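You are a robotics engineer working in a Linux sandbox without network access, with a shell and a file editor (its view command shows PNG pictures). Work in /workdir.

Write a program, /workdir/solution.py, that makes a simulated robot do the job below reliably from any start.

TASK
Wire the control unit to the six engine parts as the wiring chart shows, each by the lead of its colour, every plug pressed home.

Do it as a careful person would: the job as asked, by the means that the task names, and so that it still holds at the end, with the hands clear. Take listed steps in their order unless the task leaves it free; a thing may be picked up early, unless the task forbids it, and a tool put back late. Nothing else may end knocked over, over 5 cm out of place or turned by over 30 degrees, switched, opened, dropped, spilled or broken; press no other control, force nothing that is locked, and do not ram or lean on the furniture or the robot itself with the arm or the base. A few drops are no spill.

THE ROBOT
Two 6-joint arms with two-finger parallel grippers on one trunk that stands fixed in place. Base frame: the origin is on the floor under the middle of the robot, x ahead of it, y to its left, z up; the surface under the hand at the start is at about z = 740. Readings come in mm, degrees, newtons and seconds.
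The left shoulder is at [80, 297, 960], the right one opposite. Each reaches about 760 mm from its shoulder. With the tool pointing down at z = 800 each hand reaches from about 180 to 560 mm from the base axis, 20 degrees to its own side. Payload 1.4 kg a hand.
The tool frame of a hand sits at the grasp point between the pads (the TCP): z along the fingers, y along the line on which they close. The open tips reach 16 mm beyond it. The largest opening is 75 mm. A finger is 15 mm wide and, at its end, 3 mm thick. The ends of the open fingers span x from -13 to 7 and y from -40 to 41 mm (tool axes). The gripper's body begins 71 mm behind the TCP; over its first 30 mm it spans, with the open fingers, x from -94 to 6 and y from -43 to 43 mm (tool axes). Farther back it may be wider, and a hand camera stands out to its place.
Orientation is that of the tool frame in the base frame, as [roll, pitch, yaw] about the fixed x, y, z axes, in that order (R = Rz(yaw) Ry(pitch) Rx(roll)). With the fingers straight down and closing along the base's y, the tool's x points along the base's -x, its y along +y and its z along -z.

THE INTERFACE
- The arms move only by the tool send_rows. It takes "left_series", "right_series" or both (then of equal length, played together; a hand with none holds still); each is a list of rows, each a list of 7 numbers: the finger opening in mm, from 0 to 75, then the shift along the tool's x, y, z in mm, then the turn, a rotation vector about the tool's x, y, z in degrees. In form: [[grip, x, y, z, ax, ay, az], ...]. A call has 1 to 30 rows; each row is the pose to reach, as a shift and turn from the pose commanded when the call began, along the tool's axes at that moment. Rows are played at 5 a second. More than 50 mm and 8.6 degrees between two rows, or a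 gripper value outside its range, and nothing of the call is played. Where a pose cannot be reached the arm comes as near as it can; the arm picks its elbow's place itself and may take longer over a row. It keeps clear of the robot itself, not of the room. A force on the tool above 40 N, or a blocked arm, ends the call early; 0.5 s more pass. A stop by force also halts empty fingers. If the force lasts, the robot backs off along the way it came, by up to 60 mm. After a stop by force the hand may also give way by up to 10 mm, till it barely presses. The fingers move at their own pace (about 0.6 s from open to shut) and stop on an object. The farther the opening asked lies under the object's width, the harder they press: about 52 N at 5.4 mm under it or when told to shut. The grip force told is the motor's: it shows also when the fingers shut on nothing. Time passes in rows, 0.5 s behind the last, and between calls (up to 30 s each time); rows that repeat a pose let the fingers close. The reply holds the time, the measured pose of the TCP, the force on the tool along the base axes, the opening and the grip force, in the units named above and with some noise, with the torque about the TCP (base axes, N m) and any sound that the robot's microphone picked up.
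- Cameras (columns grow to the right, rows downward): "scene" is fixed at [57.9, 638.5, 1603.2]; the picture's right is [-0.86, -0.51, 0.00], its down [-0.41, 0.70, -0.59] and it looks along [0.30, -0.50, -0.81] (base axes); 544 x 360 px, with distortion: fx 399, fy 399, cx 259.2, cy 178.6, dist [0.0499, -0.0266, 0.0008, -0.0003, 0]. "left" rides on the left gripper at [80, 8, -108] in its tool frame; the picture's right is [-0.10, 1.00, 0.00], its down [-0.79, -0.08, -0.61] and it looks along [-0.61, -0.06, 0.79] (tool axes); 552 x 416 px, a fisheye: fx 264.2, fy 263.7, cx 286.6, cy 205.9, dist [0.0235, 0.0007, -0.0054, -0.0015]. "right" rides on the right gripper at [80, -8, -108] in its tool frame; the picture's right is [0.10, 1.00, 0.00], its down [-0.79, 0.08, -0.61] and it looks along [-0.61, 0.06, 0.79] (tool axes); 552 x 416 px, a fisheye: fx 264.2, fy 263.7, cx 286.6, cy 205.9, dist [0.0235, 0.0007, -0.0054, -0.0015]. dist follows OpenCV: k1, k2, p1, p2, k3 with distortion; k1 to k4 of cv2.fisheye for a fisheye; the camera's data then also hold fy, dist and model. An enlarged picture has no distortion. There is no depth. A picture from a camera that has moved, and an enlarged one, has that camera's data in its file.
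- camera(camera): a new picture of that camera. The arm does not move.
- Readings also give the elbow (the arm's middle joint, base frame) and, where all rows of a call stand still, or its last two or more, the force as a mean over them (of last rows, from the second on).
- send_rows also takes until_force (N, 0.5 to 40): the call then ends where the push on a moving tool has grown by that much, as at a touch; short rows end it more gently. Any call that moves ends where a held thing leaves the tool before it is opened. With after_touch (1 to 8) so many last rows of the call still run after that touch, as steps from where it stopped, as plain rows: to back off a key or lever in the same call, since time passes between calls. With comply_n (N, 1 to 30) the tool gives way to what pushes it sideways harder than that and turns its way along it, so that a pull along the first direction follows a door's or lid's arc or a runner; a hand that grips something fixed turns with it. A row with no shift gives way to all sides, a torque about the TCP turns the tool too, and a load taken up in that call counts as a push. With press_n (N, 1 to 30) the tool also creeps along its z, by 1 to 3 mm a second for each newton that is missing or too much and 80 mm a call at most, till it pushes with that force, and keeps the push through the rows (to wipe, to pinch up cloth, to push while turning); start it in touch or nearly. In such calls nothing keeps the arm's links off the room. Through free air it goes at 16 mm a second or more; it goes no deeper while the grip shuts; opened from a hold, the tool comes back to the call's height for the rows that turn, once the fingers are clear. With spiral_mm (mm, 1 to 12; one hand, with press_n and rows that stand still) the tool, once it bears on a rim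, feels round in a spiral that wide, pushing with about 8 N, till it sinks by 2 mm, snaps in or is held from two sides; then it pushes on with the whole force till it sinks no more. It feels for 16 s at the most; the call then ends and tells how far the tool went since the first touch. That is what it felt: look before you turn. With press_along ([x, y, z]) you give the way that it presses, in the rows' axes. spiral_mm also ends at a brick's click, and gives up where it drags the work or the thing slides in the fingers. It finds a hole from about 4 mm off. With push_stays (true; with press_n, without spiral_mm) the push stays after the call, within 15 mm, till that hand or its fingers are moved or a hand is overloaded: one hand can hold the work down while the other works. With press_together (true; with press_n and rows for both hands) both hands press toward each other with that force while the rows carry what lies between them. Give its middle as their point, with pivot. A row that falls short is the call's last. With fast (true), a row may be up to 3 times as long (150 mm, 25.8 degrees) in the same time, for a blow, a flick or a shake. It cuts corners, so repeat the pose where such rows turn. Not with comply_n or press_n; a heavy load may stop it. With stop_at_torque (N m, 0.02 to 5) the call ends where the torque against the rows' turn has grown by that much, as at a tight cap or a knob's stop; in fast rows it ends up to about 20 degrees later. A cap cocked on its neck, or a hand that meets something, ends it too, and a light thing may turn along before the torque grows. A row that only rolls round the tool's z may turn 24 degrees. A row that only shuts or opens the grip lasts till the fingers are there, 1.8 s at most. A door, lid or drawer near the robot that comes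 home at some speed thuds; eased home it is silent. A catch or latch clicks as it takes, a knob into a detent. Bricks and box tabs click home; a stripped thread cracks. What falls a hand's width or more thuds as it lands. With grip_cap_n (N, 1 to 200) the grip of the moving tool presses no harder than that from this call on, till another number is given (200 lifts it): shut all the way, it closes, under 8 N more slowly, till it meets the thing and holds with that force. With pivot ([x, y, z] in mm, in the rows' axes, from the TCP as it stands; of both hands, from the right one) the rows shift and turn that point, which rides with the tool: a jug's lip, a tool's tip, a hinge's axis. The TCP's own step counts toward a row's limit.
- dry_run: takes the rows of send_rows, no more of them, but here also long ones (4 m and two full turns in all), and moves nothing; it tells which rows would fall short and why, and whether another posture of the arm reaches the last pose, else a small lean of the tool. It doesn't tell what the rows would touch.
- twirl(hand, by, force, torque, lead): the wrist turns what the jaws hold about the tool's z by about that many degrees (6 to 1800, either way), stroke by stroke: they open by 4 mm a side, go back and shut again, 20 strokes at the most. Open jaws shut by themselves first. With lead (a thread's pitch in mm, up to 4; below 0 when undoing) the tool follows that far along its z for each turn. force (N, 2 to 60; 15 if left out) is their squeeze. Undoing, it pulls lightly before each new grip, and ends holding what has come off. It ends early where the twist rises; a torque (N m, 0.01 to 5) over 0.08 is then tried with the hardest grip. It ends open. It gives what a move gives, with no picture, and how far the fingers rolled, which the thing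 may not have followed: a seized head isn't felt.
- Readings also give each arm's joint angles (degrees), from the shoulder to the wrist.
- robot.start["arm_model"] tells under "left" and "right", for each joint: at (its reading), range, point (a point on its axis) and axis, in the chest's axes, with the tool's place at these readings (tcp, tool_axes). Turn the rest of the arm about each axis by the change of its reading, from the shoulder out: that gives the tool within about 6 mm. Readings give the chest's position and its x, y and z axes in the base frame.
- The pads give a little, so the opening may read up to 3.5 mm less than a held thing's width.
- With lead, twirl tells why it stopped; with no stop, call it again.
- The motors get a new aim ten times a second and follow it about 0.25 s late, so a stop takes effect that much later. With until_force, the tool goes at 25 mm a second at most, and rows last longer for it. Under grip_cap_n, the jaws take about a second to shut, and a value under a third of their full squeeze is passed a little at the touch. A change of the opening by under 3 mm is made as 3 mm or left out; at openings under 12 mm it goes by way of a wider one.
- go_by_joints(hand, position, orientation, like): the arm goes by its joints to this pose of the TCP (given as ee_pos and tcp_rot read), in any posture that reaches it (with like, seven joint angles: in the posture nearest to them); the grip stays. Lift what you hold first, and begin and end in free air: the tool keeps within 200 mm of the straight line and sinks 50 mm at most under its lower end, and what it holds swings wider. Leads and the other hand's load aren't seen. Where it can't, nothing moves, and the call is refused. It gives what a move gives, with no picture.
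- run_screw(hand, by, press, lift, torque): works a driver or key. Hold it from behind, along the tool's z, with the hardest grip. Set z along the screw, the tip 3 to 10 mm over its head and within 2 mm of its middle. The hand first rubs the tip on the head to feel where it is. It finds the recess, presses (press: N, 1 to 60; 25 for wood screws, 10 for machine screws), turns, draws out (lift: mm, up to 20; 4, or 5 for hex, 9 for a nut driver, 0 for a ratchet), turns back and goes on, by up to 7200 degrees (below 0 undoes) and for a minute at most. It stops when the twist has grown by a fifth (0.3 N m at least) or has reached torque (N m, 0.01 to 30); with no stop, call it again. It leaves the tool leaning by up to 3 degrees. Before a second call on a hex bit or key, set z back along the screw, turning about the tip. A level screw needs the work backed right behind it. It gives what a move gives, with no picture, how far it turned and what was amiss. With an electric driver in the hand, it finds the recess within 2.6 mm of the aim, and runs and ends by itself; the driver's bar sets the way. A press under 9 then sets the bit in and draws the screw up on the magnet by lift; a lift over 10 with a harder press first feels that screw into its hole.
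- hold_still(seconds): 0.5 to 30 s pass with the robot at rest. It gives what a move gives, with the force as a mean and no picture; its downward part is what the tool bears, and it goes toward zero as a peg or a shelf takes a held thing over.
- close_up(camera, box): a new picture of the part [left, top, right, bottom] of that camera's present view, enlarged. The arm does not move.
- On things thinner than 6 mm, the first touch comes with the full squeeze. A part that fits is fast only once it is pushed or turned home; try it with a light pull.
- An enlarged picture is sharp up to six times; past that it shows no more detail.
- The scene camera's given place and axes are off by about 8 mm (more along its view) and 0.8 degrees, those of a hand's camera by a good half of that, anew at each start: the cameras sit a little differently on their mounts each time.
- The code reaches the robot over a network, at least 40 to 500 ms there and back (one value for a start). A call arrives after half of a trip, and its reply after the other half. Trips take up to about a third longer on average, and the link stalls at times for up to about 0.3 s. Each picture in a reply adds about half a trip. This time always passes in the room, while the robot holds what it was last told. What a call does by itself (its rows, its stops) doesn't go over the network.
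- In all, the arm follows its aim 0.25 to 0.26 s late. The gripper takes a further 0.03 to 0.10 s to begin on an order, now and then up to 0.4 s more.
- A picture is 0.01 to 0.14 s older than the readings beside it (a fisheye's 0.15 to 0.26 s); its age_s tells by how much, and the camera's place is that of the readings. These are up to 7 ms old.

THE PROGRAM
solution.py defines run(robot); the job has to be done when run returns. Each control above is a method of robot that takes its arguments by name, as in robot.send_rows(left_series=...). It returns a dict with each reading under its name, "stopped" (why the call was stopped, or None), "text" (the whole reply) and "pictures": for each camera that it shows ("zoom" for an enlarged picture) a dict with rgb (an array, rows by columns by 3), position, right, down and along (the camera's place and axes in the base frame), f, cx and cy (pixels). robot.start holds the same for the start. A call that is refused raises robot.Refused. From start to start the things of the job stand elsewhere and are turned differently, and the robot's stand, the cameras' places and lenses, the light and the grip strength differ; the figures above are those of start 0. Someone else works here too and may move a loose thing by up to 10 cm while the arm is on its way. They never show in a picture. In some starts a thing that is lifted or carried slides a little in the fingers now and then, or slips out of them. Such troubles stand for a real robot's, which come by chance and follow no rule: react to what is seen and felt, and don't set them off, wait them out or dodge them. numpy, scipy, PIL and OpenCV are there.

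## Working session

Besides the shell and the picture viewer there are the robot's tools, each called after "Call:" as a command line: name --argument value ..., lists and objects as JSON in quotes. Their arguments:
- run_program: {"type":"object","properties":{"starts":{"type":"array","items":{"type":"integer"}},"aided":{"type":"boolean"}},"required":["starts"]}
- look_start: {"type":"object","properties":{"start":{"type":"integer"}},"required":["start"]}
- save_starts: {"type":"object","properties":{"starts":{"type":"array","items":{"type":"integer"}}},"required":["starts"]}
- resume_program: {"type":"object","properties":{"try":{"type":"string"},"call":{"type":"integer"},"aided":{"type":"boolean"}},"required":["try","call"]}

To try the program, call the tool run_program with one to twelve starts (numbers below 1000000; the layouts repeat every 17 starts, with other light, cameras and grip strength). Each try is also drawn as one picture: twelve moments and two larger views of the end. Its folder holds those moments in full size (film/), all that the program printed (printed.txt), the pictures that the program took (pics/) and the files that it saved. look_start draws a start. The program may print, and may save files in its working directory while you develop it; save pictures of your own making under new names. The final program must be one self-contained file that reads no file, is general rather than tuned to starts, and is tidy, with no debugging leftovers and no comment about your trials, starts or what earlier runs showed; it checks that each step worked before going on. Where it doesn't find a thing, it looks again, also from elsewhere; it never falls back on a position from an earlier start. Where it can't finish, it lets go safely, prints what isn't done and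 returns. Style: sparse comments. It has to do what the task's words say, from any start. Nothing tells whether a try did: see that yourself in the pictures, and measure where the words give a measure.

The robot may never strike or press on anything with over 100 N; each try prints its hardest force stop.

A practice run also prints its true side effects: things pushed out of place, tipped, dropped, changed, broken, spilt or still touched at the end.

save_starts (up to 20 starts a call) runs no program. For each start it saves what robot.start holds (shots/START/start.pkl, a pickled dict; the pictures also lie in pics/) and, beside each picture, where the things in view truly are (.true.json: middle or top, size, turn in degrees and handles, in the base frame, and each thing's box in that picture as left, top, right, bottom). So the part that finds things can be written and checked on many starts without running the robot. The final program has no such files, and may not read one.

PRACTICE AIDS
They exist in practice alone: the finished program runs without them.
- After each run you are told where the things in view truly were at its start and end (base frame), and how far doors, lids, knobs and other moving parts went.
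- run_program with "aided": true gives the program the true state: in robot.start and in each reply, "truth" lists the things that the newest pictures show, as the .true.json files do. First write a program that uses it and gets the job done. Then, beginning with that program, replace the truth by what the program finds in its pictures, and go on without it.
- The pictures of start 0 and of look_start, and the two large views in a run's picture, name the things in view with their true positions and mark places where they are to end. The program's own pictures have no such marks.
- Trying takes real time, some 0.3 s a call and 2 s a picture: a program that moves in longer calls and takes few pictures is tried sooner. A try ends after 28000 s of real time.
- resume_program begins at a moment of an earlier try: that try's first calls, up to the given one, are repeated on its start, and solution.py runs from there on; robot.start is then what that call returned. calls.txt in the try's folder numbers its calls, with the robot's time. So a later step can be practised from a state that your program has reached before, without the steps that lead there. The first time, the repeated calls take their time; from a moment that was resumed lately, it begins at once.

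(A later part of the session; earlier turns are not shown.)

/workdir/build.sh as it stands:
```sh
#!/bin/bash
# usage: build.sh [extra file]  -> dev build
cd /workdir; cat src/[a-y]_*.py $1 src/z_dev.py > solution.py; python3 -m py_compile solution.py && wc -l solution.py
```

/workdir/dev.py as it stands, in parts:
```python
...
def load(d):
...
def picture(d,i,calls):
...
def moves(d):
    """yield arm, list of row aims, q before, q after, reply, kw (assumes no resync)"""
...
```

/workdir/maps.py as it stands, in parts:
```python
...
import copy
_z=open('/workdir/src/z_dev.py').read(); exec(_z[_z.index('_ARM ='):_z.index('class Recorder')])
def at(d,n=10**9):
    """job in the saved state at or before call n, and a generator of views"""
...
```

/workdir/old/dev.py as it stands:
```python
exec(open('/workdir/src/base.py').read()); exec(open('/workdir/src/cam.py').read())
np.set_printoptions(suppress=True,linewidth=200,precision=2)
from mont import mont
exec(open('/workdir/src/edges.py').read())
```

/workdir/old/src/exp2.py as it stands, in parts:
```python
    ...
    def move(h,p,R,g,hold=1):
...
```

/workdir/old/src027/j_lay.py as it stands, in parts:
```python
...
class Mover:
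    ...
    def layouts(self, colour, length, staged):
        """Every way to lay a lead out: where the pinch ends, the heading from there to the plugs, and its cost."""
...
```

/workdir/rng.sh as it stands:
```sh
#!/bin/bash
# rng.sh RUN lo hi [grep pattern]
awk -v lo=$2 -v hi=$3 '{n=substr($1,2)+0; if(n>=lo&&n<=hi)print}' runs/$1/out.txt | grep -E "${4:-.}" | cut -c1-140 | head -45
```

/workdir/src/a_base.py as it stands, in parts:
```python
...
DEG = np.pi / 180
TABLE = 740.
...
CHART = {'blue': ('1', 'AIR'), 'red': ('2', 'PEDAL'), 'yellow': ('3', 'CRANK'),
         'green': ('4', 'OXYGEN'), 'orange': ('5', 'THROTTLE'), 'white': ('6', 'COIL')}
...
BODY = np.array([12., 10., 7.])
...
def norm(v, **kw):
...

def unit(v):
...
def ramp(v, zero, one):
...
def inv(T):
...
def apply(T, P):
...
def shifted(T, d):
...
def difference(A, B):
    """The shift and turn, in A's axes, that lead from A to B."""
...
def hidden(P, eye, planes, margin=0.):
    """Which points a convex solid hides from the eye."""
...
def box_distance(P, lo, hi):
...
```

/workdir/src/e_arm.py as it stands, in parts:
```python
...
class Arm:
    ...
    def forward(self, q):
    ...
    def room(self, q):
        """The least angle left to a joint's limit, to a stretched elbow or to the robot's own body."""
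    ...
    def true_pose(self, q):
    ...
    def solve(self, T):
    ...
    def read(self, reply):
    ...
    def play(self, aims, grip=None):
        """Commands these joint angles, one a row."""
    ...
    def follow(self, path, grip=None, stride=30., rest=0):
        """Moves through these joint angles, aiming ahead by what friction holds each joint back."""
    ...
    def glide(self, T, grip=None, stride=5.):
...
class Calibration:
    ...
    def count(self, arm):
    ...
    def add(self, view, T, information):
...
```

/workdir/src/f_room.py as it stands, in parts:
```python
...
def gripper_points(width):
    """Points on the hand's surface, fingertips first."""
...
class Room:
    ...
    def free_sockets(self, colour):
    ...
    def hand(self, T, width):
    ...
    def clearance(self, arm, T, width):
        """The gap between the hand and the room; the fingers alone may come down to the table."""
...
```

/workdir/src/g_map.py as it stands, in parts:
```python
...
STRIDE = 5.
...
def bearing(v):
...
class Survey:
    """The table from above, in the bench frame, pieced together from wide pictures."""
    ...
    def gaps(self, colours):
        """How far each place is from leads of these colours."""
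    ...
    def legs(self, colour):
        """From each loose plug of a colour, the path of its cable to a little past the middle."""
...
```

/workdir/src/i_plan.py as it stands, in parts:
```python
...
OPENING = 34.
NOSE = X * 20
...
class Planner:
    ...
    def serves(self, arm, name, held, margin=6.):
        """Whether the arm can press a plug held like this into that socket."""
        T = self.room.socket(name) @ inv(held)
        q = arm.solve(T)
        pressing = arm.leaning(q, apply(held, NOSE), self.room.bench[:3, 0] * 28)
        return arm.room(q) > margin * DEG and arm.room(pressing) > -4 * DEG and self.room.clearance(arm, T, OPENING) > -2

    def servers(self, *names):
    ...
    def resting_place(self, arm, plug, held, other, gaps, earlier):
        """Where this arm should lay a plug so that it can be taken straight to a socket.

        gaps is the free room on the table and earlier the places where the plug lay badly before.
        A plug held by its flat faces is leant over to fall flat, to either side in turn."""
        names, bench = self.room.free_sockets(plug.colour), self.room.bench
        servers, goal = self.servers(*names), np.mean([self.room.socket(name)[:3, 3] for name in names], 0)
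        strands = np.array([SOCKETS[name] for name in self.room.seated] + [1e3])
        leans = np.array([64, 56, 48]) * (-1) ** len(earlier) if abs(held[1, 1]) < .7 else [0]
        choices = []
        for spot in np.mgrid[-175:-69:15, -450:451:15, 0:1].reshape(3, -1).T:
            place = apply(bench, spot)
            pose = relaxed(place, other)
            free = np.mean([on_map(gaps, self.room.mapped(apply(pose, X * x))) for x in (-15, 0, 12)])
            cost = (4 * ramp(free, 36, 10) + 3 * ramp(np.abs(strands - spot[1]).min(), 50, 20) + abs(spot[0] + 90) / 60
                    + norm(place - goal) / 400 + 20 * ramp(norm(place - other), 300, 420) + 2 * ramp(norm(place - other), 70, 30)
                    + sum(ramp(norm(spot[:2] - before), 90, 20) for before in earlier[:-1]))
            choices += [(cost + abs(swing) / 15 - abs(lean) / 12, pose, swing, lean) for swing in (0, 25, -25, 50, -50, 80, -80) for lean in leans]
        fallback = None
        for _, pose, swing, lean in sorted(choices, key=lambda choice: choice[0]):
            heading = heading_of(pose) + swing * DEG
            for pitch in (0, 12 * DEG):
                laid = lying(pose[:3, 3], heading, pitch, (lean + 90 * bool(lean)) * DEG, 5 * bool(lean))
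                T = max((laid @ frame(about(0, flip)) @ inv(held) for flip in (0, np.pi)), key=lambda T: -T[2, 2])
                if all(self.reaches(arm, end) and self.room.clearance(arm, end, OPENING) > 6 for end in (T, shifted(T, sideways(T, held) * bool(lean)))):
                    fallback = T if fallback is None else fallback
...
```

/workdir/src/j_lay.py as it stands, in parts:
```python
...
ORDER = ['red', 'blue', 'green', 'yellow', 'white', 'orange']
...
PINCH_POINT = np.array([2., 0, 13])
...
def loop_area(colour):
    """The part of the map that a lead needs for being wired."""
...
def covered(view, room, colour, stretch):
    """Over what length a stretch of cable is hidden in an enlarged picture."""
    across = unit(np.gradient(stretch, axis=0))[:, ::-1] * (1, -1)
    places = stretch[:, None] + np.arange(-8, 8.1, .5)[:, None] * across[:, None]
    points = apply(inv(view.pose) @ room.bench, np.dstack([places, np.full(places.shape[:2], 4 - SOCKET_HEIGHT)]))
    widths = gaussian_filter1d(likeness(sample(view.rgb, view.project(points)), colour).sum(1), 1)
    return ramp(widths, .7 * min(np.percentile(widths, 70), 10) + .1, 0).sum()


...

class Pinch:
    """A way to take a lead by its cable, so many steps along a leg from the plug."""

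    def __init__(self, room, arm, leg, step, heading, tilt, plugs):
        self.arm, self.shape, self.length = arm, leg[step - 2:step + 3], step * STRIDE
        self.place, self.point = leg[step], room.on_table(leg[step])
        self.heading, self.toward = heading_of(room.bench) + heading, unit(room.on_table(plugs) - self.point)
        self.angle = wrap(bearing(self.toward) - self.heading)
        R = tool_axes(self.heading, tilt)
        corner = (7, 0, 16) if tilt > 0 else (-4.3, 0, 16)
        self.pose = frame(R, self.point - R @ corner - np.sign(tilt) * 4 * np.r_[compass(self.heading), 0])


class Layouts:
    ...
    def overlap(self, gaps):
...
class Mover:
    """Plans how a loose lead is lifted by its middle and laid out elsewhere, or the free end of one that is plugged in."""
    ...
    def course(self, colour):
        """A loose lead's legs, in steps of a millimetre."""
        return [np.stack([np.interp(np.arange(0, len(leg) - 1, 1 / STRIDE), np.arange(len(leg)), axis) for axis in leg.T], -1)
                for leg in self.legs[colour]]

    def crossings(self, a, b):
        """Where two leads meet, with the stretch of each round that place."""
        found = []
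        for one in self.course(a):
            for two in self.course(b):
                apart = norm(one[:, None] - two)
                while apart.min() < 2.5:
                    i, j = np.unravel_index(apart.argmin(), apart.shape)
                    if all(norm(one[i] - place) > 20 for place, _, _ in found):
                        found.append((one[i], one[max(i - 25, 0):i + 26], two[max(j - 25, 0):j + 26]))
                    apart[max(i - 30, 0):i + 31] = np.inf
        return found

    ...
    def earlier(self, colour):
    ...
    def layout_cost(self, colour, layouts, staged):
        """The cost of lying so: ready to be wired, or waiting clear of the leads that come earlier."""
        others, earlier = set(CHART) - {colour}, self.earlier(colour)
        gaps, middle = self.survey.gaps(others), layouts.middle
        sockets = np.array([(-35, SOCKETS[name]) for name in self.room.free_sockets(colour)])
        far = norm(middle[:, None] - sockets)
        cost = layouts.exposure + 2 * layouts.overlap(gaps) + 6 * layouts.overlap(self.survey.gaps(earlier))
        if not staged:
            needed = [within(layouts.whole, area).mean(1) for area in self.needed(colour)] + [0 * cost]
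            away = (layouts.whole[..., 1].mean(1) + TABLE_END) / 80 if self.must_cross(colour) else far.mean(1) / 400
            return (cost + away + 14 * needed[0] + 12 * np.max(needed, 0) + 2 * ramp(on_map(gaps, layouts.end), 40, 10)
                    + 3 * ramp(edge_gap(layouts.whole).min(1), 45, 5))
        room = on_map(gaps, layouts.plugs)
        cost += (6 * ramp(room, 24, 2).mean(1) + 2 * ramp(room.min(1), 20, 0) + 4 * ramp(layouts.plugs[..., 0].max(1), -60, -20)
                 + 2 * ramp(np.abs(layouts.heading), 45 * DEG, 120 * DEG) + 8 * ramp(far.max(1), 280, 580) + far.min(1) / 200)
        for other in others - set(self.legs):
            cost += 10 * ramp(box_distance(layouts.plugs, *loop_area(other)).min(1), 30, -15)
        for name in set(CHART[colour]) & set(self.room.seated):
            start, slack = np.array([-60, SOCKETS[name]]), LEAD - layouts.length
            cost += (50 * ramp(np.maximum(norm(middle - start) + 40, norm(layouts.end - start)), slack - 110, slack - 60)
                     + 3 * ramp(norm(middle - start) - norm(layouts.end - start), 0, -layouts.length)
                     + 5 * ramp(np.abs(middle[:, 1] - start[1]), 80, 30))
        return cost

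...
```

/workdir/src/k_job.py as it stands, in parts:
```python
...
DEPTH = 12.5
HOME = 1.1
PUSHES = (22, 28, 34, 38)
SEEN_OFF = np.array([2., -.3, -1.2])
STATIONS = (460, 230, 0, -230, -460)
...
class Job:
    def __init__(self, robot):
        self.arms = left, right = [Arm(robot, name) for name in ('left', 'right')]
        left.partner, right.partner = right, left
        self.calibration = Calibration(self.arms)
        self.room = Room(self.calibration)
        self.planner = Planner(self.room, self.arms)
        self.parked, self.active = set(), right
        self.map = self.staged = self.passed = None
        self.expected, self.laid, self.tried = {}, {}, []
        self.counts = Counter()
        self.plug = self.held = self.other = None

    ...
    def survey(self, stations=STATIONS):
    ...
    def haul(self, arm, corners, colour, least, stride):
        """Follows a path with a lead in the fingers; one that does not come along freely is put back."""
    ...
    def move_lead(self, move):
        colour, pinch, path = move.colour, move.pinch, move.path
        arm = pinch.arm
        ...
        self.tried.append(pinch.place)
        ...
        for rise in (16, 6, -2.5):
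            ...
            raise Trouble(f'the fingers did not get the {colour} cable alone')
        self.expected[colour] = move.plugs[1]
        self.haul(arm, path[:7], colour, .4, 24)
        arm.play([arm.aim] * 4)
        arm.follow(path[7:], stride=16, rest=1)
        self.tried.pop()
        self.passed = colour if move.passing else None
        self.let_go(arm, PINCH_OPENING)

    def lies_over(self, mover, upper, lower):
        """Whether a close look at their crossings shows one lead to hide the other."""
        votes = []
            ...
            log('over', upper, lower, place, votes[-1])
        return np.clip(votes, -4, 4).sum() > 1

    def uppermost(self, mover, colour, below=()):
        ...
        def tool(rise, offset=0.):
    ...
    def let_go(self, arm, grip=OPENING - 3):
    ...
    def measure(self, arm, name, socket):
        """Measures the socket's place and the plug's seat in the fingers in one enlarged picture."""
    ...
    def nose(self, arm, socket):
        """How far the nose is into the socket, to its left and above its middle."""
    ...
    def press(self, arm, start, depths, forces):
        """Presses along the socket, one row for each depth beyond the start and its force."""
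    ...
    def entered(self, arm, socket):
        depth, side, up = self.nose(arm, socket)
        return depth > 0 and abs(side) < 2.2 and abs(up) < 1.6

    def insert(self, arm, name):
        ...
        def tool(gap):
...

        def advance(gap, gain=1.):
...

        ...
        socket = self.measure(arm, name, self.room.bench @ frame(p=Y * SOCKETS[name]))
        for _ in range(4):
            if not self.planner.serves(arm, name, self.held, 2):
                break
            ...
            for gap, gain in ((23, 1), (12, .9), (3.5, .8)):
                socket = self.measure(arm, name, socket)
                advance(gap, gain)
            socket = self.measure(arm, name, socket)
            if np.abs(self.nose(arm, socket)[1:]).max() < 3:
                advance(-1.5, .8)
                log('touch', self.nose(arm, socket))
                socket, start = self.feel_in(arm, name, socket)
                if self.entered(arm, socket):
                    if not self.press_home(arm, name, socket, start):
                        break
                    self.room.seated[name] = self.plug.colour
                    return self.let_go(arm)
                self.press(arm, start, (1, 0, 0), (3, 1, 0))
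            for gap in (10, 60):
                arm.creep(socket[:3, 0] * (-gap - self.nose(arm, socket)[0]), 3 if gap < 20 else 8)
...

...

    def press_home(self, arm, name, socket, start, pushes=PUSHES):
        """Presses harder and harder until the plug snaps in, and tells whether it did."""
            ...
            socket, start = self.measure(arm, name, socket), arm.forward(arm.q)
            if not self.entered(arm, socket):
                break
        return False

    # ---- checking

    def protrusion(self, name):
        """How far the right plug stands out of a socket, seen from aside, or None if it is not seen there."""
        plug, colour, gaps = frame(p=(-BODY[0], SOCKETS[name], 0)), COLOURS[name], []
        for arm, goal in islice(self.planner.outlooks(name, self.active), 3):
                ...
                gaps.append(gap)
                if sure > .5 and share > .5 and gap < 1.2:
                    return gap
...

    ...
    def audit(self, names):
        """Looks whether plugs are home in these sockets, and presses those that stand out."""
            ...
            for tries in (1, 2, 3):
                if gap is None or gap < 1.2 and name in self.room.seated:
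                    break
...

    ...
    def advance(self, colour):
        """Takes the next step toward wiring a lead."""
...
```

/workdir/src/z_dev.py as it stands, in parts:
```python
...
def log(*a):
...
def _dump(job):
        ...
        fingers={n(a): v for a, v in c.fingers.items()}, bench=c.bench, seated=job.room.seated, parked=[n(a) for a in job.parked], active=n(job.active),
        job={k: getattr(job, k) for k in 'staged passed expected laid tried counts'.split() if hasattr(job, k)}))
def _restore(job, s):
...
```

View /workdir/v/m.png

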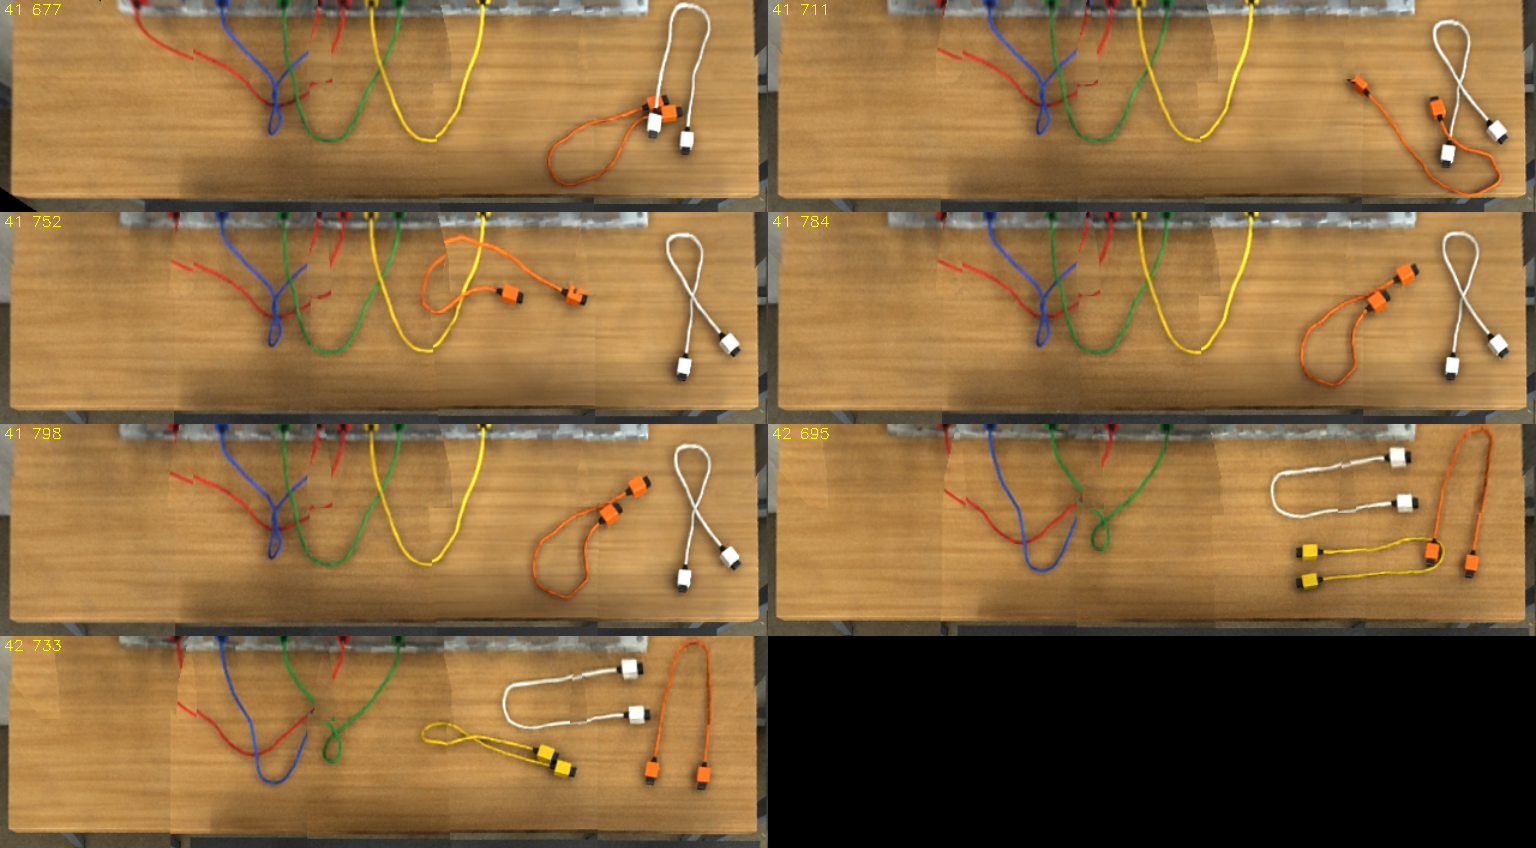

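```bash
cd /workdir && cat t40.py t39.py; python3 t39.py 029_start41 786 787 911 912 455 456; python3 - <<'E'
import pickle
for s,ns in ((41,(456,787,912)),(36,(449,834)),(42,(410,))):
    st,c=pickle.load(open(f'/workdir/runs/029_start{s}/log.pkl','rb'))
    for n in ns: print(s,n,c[n-1][0],len(list(c[n-1][1].values())[0]),c[n-1][2]['text'][:330].replace('\n',' | '))
E
./rng.sh 029_start36 435 452 "PLAN|down|grip|TROUB"; ./rng.sh 029_start36 820 836 "PLAN|down|grip|TROUB|pinch"; ./rng.sh 029_start41 440 470 "PLAN|down|grip|TROUB|pinch|lag"; ./rng.sh 029_start38 110 140 "PLAN|recentre|TROUB|pinch|lag"
```

```text
from dev import *
import re
for d in sorted(glob.glob('runs/02[37]_*')):
    d=d[5:]
    for i,a,aims,q0,q1,r,kw in moves(d):
        if 'out of reach' in r['text']:
            t=r['text']; t=t[t.index('out of reach')+48:].split('\n')[0]; k=int(re.search(r'row (\d+)',t).group(1)); T=a.forward(aims[k])
            print(d,i+1,a.name,np.round(aims[k]/DEG),T[:3,3].round(),'cam',apply(T,(108,0,-120)).round(),len(aims)-1,t[:150])
from maps import *
job,gen,rb=at(sys.argv[1],int(sys.argv[2]))
for n in map(int,sys.argv[2:]):
    c=rb.calls[n-1]; h='left' if 'left_series' in c[1] else 'right'; a=job.arms[h=='right']; a.read(c[2]); T,P,_=a.chain(a.q+a.bent(a.q))
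    print(n,h,a.q/DEG,a.force,c[2]['stopped']); print(apply(inv(job.room.bench),np.r_[P[2:5],[T[:3,3]]]), c[2]['text'][:400] if not c[2]['stopped'] else '')
786 left [29.34 -1.77 99.19 70.42  1.21  8.35] [2.3 1.5 2.2] None
[[-414.02  209.94  436.84]
 [-195.28  332.34  464.31]
 [-182.11  339.71  391.91]
 [-190.57  336.38  220.18]] time_s: 1418.3
left_ee_pos: [294.5, 435.1, 1007.6]
left_tcp_rot: [179.4, 12.2, -159.2]
left_force: [2.3, 1.5, 2.2]
left_ft_torque: [0.0, -0.06, -0.06]
left_width: 75.0
left_gripper_force: 0.1
left_joint angles: [-29.3, -1.8, 0.0, 99.2, 70.5, 88.8, -8.3]
left_elbow: [70.1, 306.0, 1223.9]
right_ee_pos: [289.9, -457.7, 1012.7]
right_tcp_rot: [-176.8, 16.6, 160.8]
right_force: [-0.9, 1.6, -1.6]
right_
787 right [ 45.59  10.84 137.01  34.8    4.31 -33.9 ] [ 1.3 -1.3  1.6] None
[[-374.66 -344.6   431.79]
 [-249.98 -217.75  252.99]
 [-256.69 -224.58  179.66]
 [-275.87 -289.27   21.42]] time_s: 1423.4
left_ee_pos: [294.4, 435.0, 1007.8]
left_tcp_rot: [179.3, 12.3, -159.1]
left_force: [1.4, 0.9, 0.8]
left_ft_torque: [-0.04, 0.02, 0.0]
left_width: 75.0
left_gripper_force: 0.0
left_joint angles: [-29.3, -1.9, 0.0, 99.3, 70.4, 88.9, -8.2]
left_elbow: [70.0, 304.9, 1223.8]
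right_ee_pos: [228.8, -180.6, 807.8]
right_tcp_rot: [-177.9, -4.6, -100.5]
right_force: [1.3, -1.3, 1.6]
right_ft
911 left [29.41 -1.79 99.17 70.39  1.37  8.12] [0.8 1.3 0.2] None
[[-414.12  209.9   436.83]
 [-195.55  332.56  464.51]
 [-182.3   339.99  392.13]
 [-190.26  336.19  220.39]] time_s: 1631.4
left_ee_pos: [294.8, 434.9, 1007.8]
left_tcp_rot: [179.6, 12.3, -158.9]
left_force: [0.8, 1.3, 0.2]
left_ft_torque: [-0.04, 0.01, -0.07]
left_width: 75.0
left_gripper_force: 0.0
left_joint angles: [-29.4, -1.8, 0.0, 99.2, 70.4, 88.7, -8.1]
left_elbow: [70.0, 305.9, 1223.9]
right_ee_pos: [287.6, -455.8, 1011.1]
right_tcp_rot: [-177.1, 16.7, 160.7]
right_force: [-2.1, 0.7, -1.8]
right
912 right [ 51.52   7.13 132.69  42.88   4.06 -30.86] [-1.4 -1.   2.2] None
[[-390.72 -352.81  434.61]
 [-265.38 -195.65  282.29]
 [-271.42 -203.22  208.98]
 [-286.8  -268.84   50.71]] time_s: 1636.2
left_ee_pos: [294.7, 434.7, 1007.7]
left_tcp_rot: [179.6, 12.3, -159.0]
left_force: [0.8, 0.9, 1.9]
left_ft_torque: [0.01, 0.03, -0.07]
left_width: 75.0
left_gripper_force: 0.0
left_joint angles: [-29.4, -1.8, 0.0, 99.2, 70.4, 88.6, -8.2]
left_elbow: [70.0, 305.9, 1223.9]
right_ee_pos: [216.2, -158.7, 837.3]
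right_tcp_rot: [-177.9, -4.4, -97.6]
right_force: [-1.4, -1.0, 2.2]
right_f
455 right [  -9.11   36.41  104.16   27.29    1.51 -100.24] [ 1.  -0.9 -0.1] None
[[-248.   -424.66  383.38]
 [ -52.33 -456.37  227.45]
 [ -43.47 -457.81  154.05]
 [ -27.27 -507.35   -9.89]] time_s: 830.7
left_ee_pos: [296.5, 436.6, 1013.5]
left_tcp_rot: [179.6, 13.4, -158.8]
left_force: [-0.2, 0.4, -0.1]
left_ft_torque: [0.0, -0.02, 0.0]
left_width: 75.0
left_gripper_force: 0.0
left_joint angles: [-29.6, -2.1, 0.0, 98.2, 70.6, 88.5, -8.2]
left_elbow: [69.0, 305.2, 1224.1]
right_ee_pos: [483.6, -416.2, 789.3]
right_tcp_rot: [-168.3, -3.6, -89.4]
right_force: [1.0, -0.9, -0.1]
right_ft
456 right [  -7.23   38.04  129.89  -29.78    7.02 -100.21] [-0.2  0.5  1.6] stopped in row 21 (right hand): the force on the tool passed its limit at 40 N (the readings are from after the stop); the commanded pose is now the measured one
[[-241.36 -419.58  378.83]
 [-137.67 -432.91  149.31]
 [ -93.88 -438.55   89.99]
 [  -3.76 -512.65  -36.42]] 
41 456 send_rows 25 time_s: 835.5 | left_ee_pos: [296.5, 436.7, 1013.5] | left_tcp_rot: [179.6, 13.4, -158.8] | left_force: [0.5, 0.4, 0.1] | left_ft_torque: [-0.01, -0.02, -0.02] | left_width: 75.0 | left_gripper_force: 0.2 | left_joint angles: [-29.6, -2.1, 0.0, 98.2, 70.6, 88.5, -8.2] | left_elbow: [69.0, 305.2, 1224.1] | right_ee_pos: [502.8, -420.0, 772.0] | righ
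41 787 send_rows 23 time_s: 1423.4 | left_ee_pos: [294.4, 435.0, 1007.8] | left_tcp_rot: [179.3, 12.3, -159.1] | left_force: [1.4, 0.9, 0.8] | left_ft_torque: [-0.04, 0.02, 0.0] | left_width: 75.0 | left_gripper_force: 0.0 | left_joint angles: [-29.3, -1.9, 0.0, 99.3, 70.4, 88.9, -8.2] | left_elbow: [70.0, 304.9, 1223.8] | right_ee_pos: [228.8, -180.6, 807.8] | right_
41 912 send_rows 22 time_s: 1636.2 | left_ee_pos: [294.7, 434.7, 1007.7] | left_tcp_rot: [179.6, 12.3, -159.0] | left_force: [0.8, 0.9, 1.9] | left_ft_torque: [0.01, 0.03, -0.07] | left_width: 75.0 | left_gripper_force: 0.0 | left_joint angles: [-29.4, -1.8, 0.0, 99.2, 70.4, 88.6, -8.2] | left_elbow: [70.0, 305.9, 1223.9] | right_ee_pos: [216.2, -158.7, 837.3] | right
36 449 send_rows 5 time_s: 815.1 | left_ee_pos: [358.0, 22.4, 767.8] | left_tcp_rot: [-179.9, 45.6, 128.0] | left_force: [-0.5, 1.7, 2.5] | left_ft_torque: [0.0, 0.12, -0.03] | left_width: 34.6 | left_gripper_force: 0.1 | left_joint angles: [40.4, 29.3, 0.0, 136.2, -30.5, 81.6, -8.2] | left_elbow: [174.0, 202.9, 1190.1] | right_ee_pos: [287.6, -444.9, 1007.9] | right
36 834 send_rows 4 time_s: 1496.6 | left_ee_pos: [289.3, 449.0, 1007.8] | left_tcp_rot: [-179.9, 16.5, -154.9] | left_force: [-0.9, -0.4, 0.0] | left_mean force: [-0.33, -0.28, -0.22] | left_ft_torque: [0.02, -0.01, -0.02] | left_width: 75.1 | left_gripper_force: 0.0 | left_joint angles: [-33.2, -5.0, 0.0, 102.4, 66.3, 87.6, -7.8] | left_elbow: [58.1, 297.9, 1222.9
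42 410 send_rows 5 time_s: 692.2 | left_ee_pos: [379.9, 238.5, 766.7] | left_tcp_rot: [179.7, 4.5, 149.4] | left_force: [-0.4, 0.0, -0.3] | left_ft_torque: [-0.02, 0.0, 0.0] | left_width: 0.0 | left_gripper_force: 39.1 | left_joint angles: [12.7, 33.1, 0.0, 113.6, 29.0, 88.9, -17.8] | left_elbow: [220.1, 263.9, 1181.0] | right_ee_pos: [291.6, -457.9, 1014.5] | right_
[439] PLAN blue [-114.67 -119.09] -52.27 left (31 False 0) AIR 1.67
[449] TROUBLE the left arm stopped short: stopped in row 5 (left hand): the force on the tool passed its limit at 40 N (the readings are fro
[821] PLAN white [-136.22 -324.77] 90.63 right (31 False 0) COIL 2.64
[833] down 0.34 -28 0.0 [-4.1  -0.57  0.76] [ -1.5 -13.5  16. ]
[834] TROUBLE the right arm stopped short: stopped in row 1 (right hand): the force on the tool passed its limit at 40 N (the readings are f
[442] pinch 2.5 [0.88 0.17 2.59] [-1.3  0.7  5.3]
[456] TROUBLE the right arm stopped short: stopped in row 21 (right hand): the force on the tool passed its limit at 40 N (the readings are 
[124] PLAN stage red left [-140.   -193.53] ([-235.  -95.] 60.0 230.0 0.25 1.13 110.01 110.01)
[127] recentre 0.9 [ 4 -8] 0.0
[127] TROUBLE the left arm cannot reach that far
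[138] PLAN stage red left [-115.04 -196.77] ([-235. -110.] 60.0 245.0 1.5 2.34 63.55 63.55)
```

```bash
cd /workdir && grep -n "def moves" -A22 dev.py; cat > t42.py <<'E'
from maps import *
d,n=sys.argv[1],int(sys.argv[2])
job,gen,rb=at(d,n)
for i,a,aims,q0,q1,r,kw in moves(d):
    if i+1 in map(int,sys.argv[2:]):
        b=job.arms[a.name=='right']; print(i+1,r['stopped'],r['text'][r['text'].find('out of reach'):][:300] if 'out of reach' in r['text'] else '')
        for q in aims[-9:]:
            T=b.true_pose(q); H=job.room.hand(T,3)
            print(np.round(q/DEG),apply(inv(job.room.bench),T[:3,3]).round(),'low',round(H[:,2].min()-TABLE,1),'clear',round(job.room.clearance(b,T,3),1))
E
python3 t42.py 029_start41 456;  python3 t42.py 029_start41 787 | tail -4;  python3 t42.py 029_start41 787 | head -2; python3 t42.py 029_start41 912 | sed -n '1,2p;9,10p'; python3 t40.py | cut -c1-210
```

```text
52:def moves(d):
53-    """yield arm, list of row aims, q before, q after, reply, kw (assumes no resync)"""
54-    d,start,calls=load(d); rb=Fake(start); arms={h:Arm(rb,h) for h in('left','right')}
55-    for i,(n,kw,r) in enumerate(calls):
56-        if n=='go_by_joints' and 'refused' not in r:
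57-            a=arms[kw['hand']]; a.aim=a.inverse(frame(Rotation.from_euler('xyz',kw['orientation'],degrees=True).as_matrix(),kw['position'])); a.read(r)
58-        if n!='send_rows' or 'refused' in r: continue
59-        for h,a in arms.items():
60-            q0=a.q.copy(); a.read(r)
61-            if h+'_series' in kw:
62-                S=a.forward(a.aim); aims=[a.aim]+[a.inverse(nudged(S,np.array(row[1:])*(1,1,1,DEG,DEG,DEG))) for row in kw[h+'_series']]; a.aim=aims[-1]
63-                yield i,a,aims,q0,a.q.copy(),r,kw
64-                if r['stopped']: a.aim=a.q.copy()
65-def replay(d,stop,extra=None,hook=None):
66-    """runs the program on a recorded try up to a call; returns nothing, use hooks"""
67-    g=globals()
68-    if extra: exec(compile(open(extra).read(),extra,'exec'),g)
69-    if hook: hook(g)
70-    rb=Replay(d,stop); g['RB']=rb
71-    try: g['run'](rb)
72-    except Replay.End as e: pass
73-def show_fit(view,T,edges,colour,reach=4,crop=None,scale=1):
74-    im=np.clip(view.rgb[...,::-1],0,255).astype(np.uint8)
456 stopped in row 21 (right hand): the force on the tool passed its limit at 40 N (the readings are from after the stop); the commanded pose is now the measured one 
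[  -8.   39.  127.  -24.    5. -101.] [  11. -510.  -42.] low -11.4 clear -0.8
[  -8.   39.  128.  -27.    5. -101.] [  11. -510.  -41.] low -10.6 clear 1.2
[  -8.   39.  130.  -30.    5. -101.] [  11. -510.  -40.] low -9.5 clear 3.4
[  -8.   40.  131.  -33.    5. -101.] [  10. -510.  -39.] low -8.1 clear 5.7
[  -8.   40.  132.  -36.    6. -101.] [   9. -510.  -38.] low -6.4 clear 6.0
[  -8.   40.  134.  -39.    6. -101.] [   8. -509.  -36.] low -4.4 clear 7.0
[  -7.   40.  135.  -42.    6. -101.] [   7. -509.  -34.] low -2.1 clear 8.8
[  -7.   40.  136.  -45.    6. -101.] [   6. -509.  -31.] low 0.4 clear 11.3
[  -7.   40.  136.  -45.    6. -101.] [   6. -509.  -31.] low 0.4 clear 11.3
[ 46.   7. 135.  40.   5. -35.] [-260. -291.   46.] low 76.7 clear 24.2
[ 46.  10. 137.  36.   5. -35.] [-260. -292.   30.] low 60.6 clear 23.5
[ 46.  13. 139.  32.   5. -35.] [-262. -293.   14.] low 45.0 clear 16.3
[ 46.  13. 139.  32.   5. -35.] [-262. -293.   14.] low 45.0 clear 16.3
787 None out of reach, approached as far as the arm can: row 22 (row 22: the arm would meet the robot's body; short by 10.0 mm and 0.0 degrees)
right joints allow a turn about the tool's z of: [170.0, -20.0]
912 None out of reach, approached as far as the arm can: row 20 (row 20: the arm would meet the robot's body; short by 17.0 mm and 0.0 degrees)
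right joints allow a turn about the tool's z of: [160.0, -90.0]
[ 47.   3. 129.  50.   4. -30.] [-259. -278.   86.] low 116.2 clear 40.0
[ 52.   3. 131.  49.   5. -31.] [-272. -272.   79.] low 110.0 clear 32.0
027_start21 407 right [-16.  20. 143.  15.  -0.   2.] [ 256. -352.  749.] cam [ 149. -318.  865.] 3 row 2 (row 2: the arm would meet the robot's body; short by 4.0 mm and 0.0 degrees)
027_start22 449 left [ 32.  16. 140.  11.   1.  25.] [273. 452. 768.] cam [144. 428. 863.] 4 row 4 (row 4: the arm would meet the robot's body; short by 5.0 mm and 0.0 degrees)
027_start24 629 left [ 55.  18. 141.  13.  -4. -17.] [201. 495. 761.] cam [164. 375. 862.] 3 row 1 (row 1: the arm would meet the robot's body; short by 4.0 mm and 0.0 degrees)
027_start24 705 left [ -51.   26.  126.   32.  -10. -106.] [238.  58. 765.] cam [166. -47. 864.] 3 row 1 (row 1: the arm would meet the robot's body; short by 3.0 mm and 0.0 degrees)
027_start26 244 right [ 45.  12. 136.  32.  -9. -72.] [ 240. -139.  796.] cam [ 302. -247.  899.] 25 row 24 (row 24: the arm would meet the robot's body; short by 6.0 mm and 0.0 degrees)
027_start29 366 left [ 31.  25. 135.  19.   2.  26.] [259. 437. 750.] cam [146. 429. 865.] 3 row 2 (row 2: the arm would meet the robot's body; short by 4.0 mm and 0.0 degrees)
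```

```bash
cd /workdir && cat > at.sh <<'E'
#!/bin/bash
# at.sh RUN pattern : the survey before the first PLAN line matching pattern, for every start of the run
args=""
for d in $(ls -d runs/$1_* | sort -V); do n=$(grep -m1 -E "PLAN $2" $d/out.txt | sed 's/^\[\([0-9]*\)\].*/\1/'); s=$(awk -v n=$n '{k=substr($1,2)+0; if($2=="STEP"&&k<=n)s=k}END{print s}' $d/out.txt); args="$args ${d#runs/} $s $n"; done
python3 maps.py $args
E
chmod +x at.sh; ./at.sh 029 "(stage|hop) yellow"
```

```text
(no output)
```

View /workdir/v/m.png

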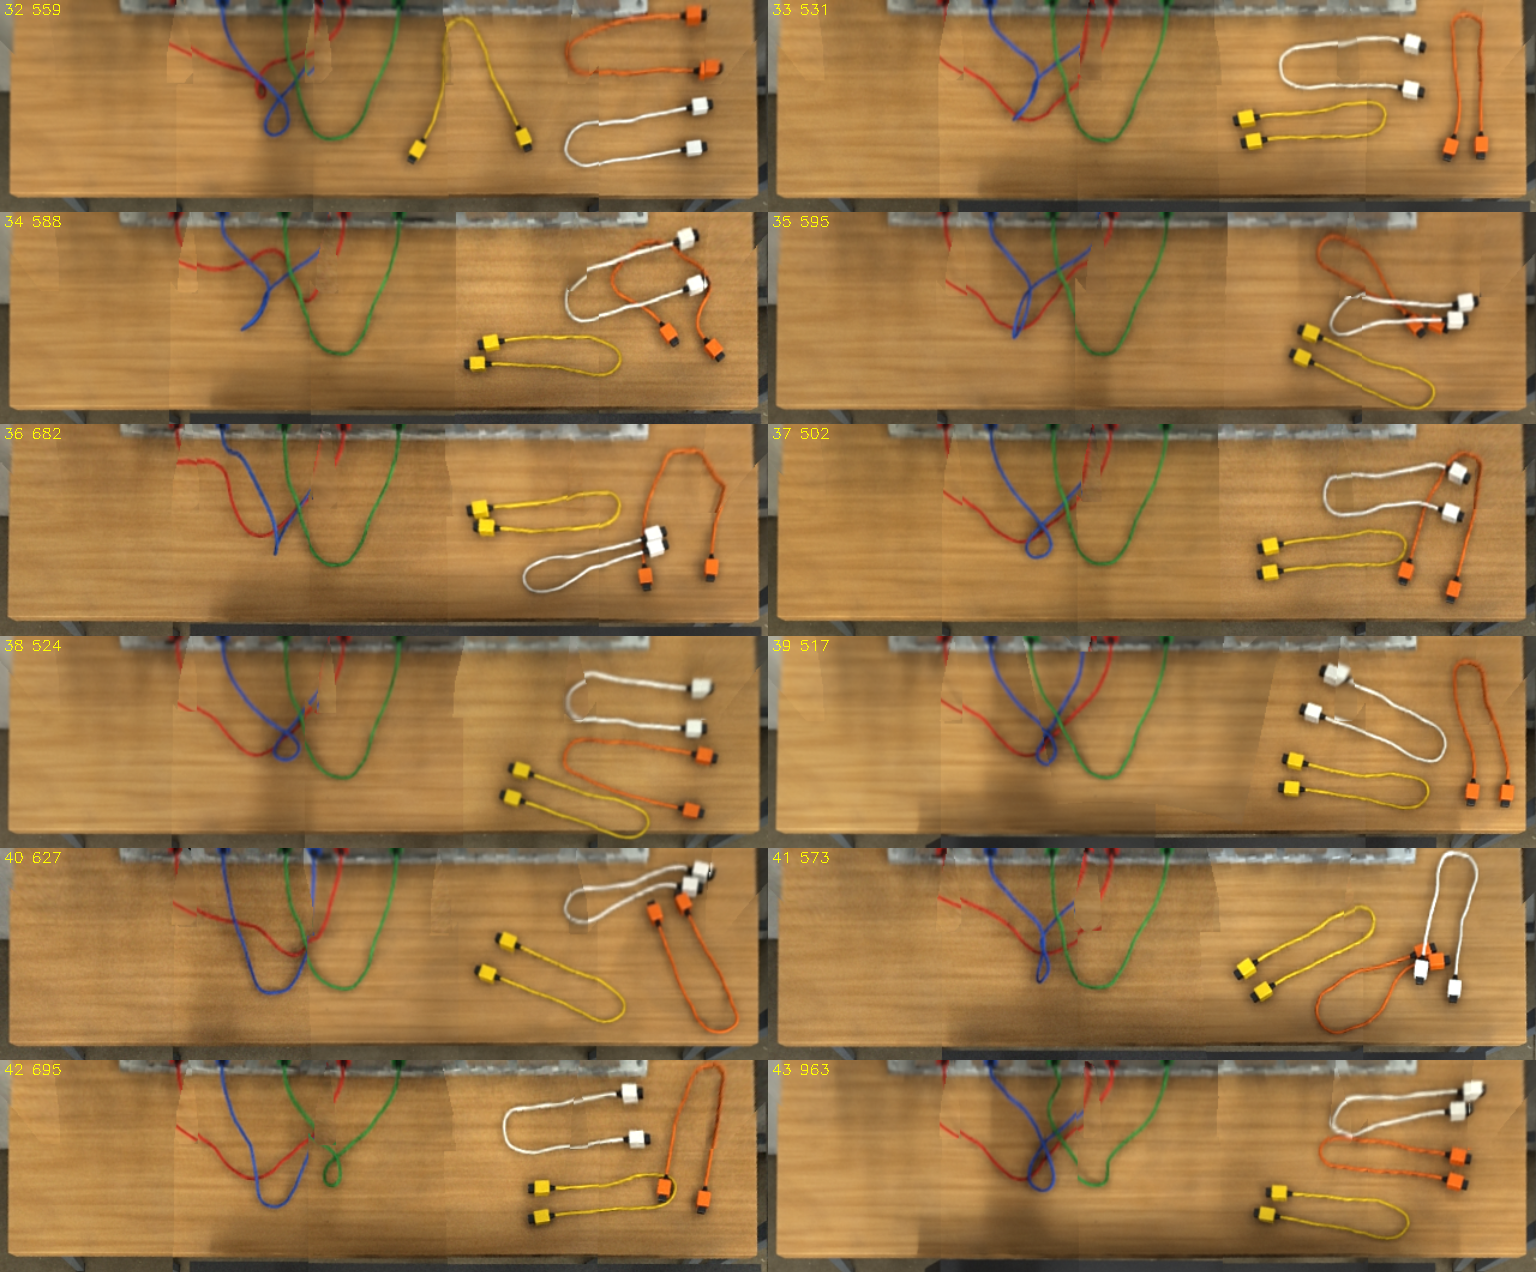

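```bash
cd /workdir && cat > t43.py <<'E'
from dev import *
rows=[]
for d in sorted(glob.glob('runs/02[79]_*')):
    d=d[5:]
    for i,a,aims,q0,q1,r,kw in moves(d):
        H=apply(a.forward(q1),gripper_points(22)); H=H[H[:,2]>880]
        if len(H):
            k=norm((H-a.base)[:,:2]).argmin(); g=norm((H-a.base)[k,:2])
            if g<135: rows.append((round(g),round(H[k,2]),round((bearing(H[k]-a.base)-q1[0])/DEG*a.side),d[-2:],i+1,'OUT' if 'out of reach' in r['text'] else ''))
for r in sorted(rows)[:22]: print(*r)
E
python3 t43.py
```

```text
20 1099 -5 25 815 
21 1097 -8 25 324 
21 1098 -3 42 444 
22 1096 -5 42 938 
22 1098 -7 25 247 
22 1098 -6 25 68 
22 1098 -6 25 387 
22 1098 -6 42 695 
22 1098 -6 42 837 
22 1098 -5 25 36 
22 1098 -3 25 217 
22 1099 -3 42 109 
22 1099 1 42 147 
23 1096 5 39 374 
23 1097 -6 25 148 
23 1097 -4 25 100 
23 1097 -4 42 396 
23 1097 -2 22 442 
23 1098 -7 25 725 
23 1098 -5 25 115 
23 1098 -5 25 173 
23 1098 -5 25 490 
```

```bash
cd /workdir && sed -i 's/H=H\[H\[:,2\]>880\]/H=H[(H[:,2]>880)\&(H[:,2]<1010)]/' t43.py && python3 t43.py
```

```text
69 967 -5 24 19 
70 973 -11 41 6 
71 970 0 34 19 
72 970 2 25 19 
75 967 -5 28 19 
76 969 1 43 19 
79 932 6 21 409 
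79 969 1 43 6 
80 966 -4 41 19 
80 971 2 26 6 
82 888 29 28 705 
82 905 29 28 703 
82 969 1 33 19 
83 966 4 31 19 
84 887 27 28 706 
84 969 3 39 6 
85 964 -1 36 19 
86 971 -7 24 6 
86 972 -7 28 6 
88 891 26 28 707 
88 916 5 21 404 
89 972 4 22 6 
```

```bash
cd /workdir && python3 - <<'E'
def sub(p,*pairs):
    s=open(p).read()
    for a,b in zip(pairs[::2],pairs[1::2]):
        assert s.count(a)==1,(p,a,s.count(a)); s=s.replace(a,b)
    open(p,'w').write(s)

# A: insertion
sub('src/i_plan.py',
"        return arm.room(q) > margin * DEG and arm.room(pressing) > -4 * DEG and self.room.clearance(arm, T, OPENING) > -2\n",
"        return (arm.room(q) > margin * DEG and arm.room(pressing) > -4 * DEG\n"
"                and self.room.clearance(arm, T, OPENING) > -2 and self.room.clearance(arm, T, 2 * BODY[1]) > -1)\n",
# B: keep out of finished loops
"        leans = np.array([64, 56, 48])",
"        loops = [loop_area(colour) for colour in CHART if not self.room.free_sockets(colour)]\n        leans = np.array([64, 56, 48])",
"                    + sum(ramp(norm(spot[:2] - before), 90, 20) for before in earlier[:-1]))",
"                    + sum(ramp(norm(spot[:2] - before), 90, 20) for before in earlier[:-1])\n"
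"                    + 4 * sum(ramp(box_distance(spot[:2], *loop), 30, -15) for loop in loops))")
sub('src/k_job.py',
"        return depth > 0 and abs(side) < 2.2 and abs(up) < 1.6",
"        return depth > 0 and abs(side) < (2.2 if depth > 2.4 else 1.2) and abs(up) < 1.6",
"""        for _ in range(4):
            if not self.planner.serves(arm, name, self.held, 2):""",
"""        for tries in range(1, 5):
            if not self.planner.serves(arm, name, self.held, 2):""",
"""                socket = self.measure(arm, name, socket)
                advance(gap, gain)
""",
"""                socket = self.measure(arm, name, socket)
                if abs(difference(socket, arm.pose @ self.held)[3]) > 1.3 * DEG:
                    arm.glide(tool(gap + 9), stride=4)
                    socket = self.measure(arm, name, socket)
                advance(gap, gain)
""",
"""                if self.entered(arm, socket):
                    if not self.press_home(arm, name, socket, start):
                        break
                    self.room.seated[name] = self.plug.colour
                    return self.let_go(arm)
                self.press(arm, start, (1, 0, 0), (3, 1, 0))
""",
"""                if not self.entered(arm, socket):
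                    self.press(arm, start, (1, 0, 0), (3, 1, 0))
                elif self.press_home(arm, name, socket, start, PUSHES[:tries]):
                    self.room.seated[name] = self.plug.colour
                    return self.let_go(arm)
                elif self.nose(arm, socket)[0] > 6:
                    self.let_go(arm)
                    return self.audit([name])
""",
"def press_home(self, arm, name, socket, start, pushes=PUSHES):","def press_home(self, arm, name, socket, start, pushes):",
# G: audit
"if sure > .5 and share > .5 and gap < 1.2:","if sure > .5 and share > .5 and gaps == [gap] and gap < SNUG:",
"if gap is None or gap < 1.2 and name in self.room.seated:","if gap is None or gap < SNUG + .3 * tries - .3 and name in self.room.seated:",
"HOME = 1.1\n","HOME = 1.1\nSNUG = .8\n",
# C: stacking
"""        self.expected[colour] = move.plugs[1]
        self.haul(arm, path[:7], colour, .4, 24)
        arm.play([arm.aim] * 4)
        arm.follow(path[7:], stride=16, rest=1)
""",
"""        self.expected[colour] = move.plugs[1]
        self.layers[colour] = max(self.layers.values()) + 1
        self.haul(arm, path[:7], colour, .4, 24)
        arm.play([arm.aim] * 4)
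        arm.follow(path[7:-1] + levelled(arm, *path[-2:]), stride=16, rest=1)
""",
"        self.counts = Counter()\n","        self.counts, self.layers = Counter(), dict.fromkeys(CHART, 0)\n",
'''        """Whether a close look at their crossings shows one lead to hide the other."""''',
'''        """Whether one lead hides the other at their crossings; in doubt, the one moved last lies on top."""''',
"        return np.clip(votes, -4, 4).sum() > 1\n",
"        return bool(votes) and np.clip(votes, -4, 4).sum() > 1 - 2 * np.sign(self.layers[upper] - self.layers[lower])\n")
sub('src/j_lay.py',
'''    """Over what length a stretch of cable is hidden in an enlarged picture."""
''','''    """Over what length a stretch of cable is hidden in an enlarged picture. A plug counts as half hidden."""
    if len(stretch) < 5:
        return 4.
''',
'''        """A loose lead's legs, in steps of a millimetre."""
        return [np.stack([np.interp(np.arange(0, len(leg) - 1, 1 / STRIDE), np.arange(len(leg)), axis) for axis in leg.T], -1)
                for leg in self.legs[colour]]
''','''        """A loose lead's legs from their plugs' noses on, in steps of a millimetre."""
        for leg in self.legs[colour]:
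            leg = np.r_[[leg[0] + unit(leg[0] - leg[4]) * NOSE[0]], leg]
            lengths = np.r_[0, NOSE[0] + STRIDE * np.arange(len(leg) - 1)]
            yield np.stack([np.interp(np.arange(lengths[-1]), lengths, axis) for axis in leg.T], -1)
''',
'''        """Where two leads meet, with the stretch of each round that place."""
        found = []
        for one in self.course(a):
            for two in self.course(b):
                apart = norm(one[:, None] - two)
                while apart.min() < 2.5:
                    i, j = np.unravel_index(apart.argmin(), apart.shape)
                    if all(norm(one[i] - place) > 20 for place, _, _ in found):
                        found.append((one[i], one[max(i - 25, 0):i + 26], two[max(j - 25, 0):j + 26]))
''','''        """Where two leads meet, with the stretch of each one's cable round that place."""
        def stretch(leg, k):
            return leg[max(k - 25, 48):k + 26] if k > 44 else []

        found = []
        for one in self.course(a):
            radii = np.interp(np.arange(len(one)), (0, 10, 30, 36), (3, 7, 7, 1.25))
            for two in self.course(b):
                apart = norm(one[:, None] - two) - radii[:, None] - radii
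                while apart.min() < 0:
                    i, j = np.unravel_index(apart.argmin(), apart.shape)
                    if all(norm(one[i] - place) > 20 for place, _, _ in found):
                        found.append((one[i], stretch(one, i), stretch(two, j)))
''',
# D
"cost = layouts.exposure + 2 * layouts.overlap(gaps) + 6 * layouts.overlap(self.survey.gaps(earlier))",
"cost = layouts.exposure + (2 if staged else 4) * layouts.overlap(gaps) + 6 * layouts.overlap(self.survey.gaps(earlier))",
# E
'''class Pinch:''','''def levelled(arm, start, end):
    """Joint angles from start to end on which a swinging hand does not dip."""
    shares = np.linspace(0, 1, 5)
    poses = [arm.true_pose(start + (end - start) * share) for share in shares]
    heights = np.array([apply(T, PINCH_POINT)[2] for T in poses])
    dips = np.maximum(np.interp(shares, (0, 1), heights[[0, -1]]) - heights, 0)
    return [arm.solve(shifted(T, Z * dip)) for T, dip in zip(poses, dips)][1:]


class Pinch:''')
sub('src/z_dev.py',"'staged passed expected laid tried counts'","'staged passed expected laid tried counts layers'")
E
./build.sh; cat > t44.py <<'E'
"""crossing votes with the present code on recorded zooms is not possible; list crossings found on recorded surveys"""
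from maps import *
import re
for d in sorted(glob.glob('runs/'+sys.argv[1]+'_*')):
    d=d[5:]; out=[]
    L=open('runs/'+d+'/out.txt').read().split('\n'); n=[int(l.split()[0][1:-1]) for l in L if ' STEP' in l][0]
    job,gen,rb=at(d,n); idx=[i for i,c in enumerate(rb.calls) if c[0]=='camera' and i>=n][:5]
    S=Survey(job.room)
    for i,v in gen(idx): S.add(v)
    m=Mover(job.planner,S)
    for a in ORDER:
        for b in ORDER[:ORDER.index(a)]:
            c=m.crossings(a,b)
            if c: out.append((a[0]+b[0],[(len(x[1]),len(x[2])) for x in c]))
    print(d,out)
E
python3 t44.py 029 2>&1 | grep -v legs
```

```text
2210 solution.py
029_start32 [('yb', [(51, 51)]), ('wg', [(51, 51), (51, 38)])]
029_start33 [('or', [(51, 0)])]
029_start34 [('og', [(51, 0)])]
029_start35 [('wg', [(51, 51), (51, 51), (51, 51), (51, 50)])]
029_start36 [('br', [(0, 51)])]
029_start37 []
029_start38 []
029_start39 []
029_start40 [('yb', [(48, 51), (51, 51), (51, 51), (51, 51)])]
029_start41 [('wg', [(51, 51), (51, 51), (51, 29), (51, 51)])]
029_start42 [('or', [(26, 51), (40, 0)])]
029_start43 [('wg', [(34, 28), (51, 51)])]
```

```bash
cd /workdir && mkdir -p old/src030 && cp src/* old/src030/
```

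```text
(no output)
```

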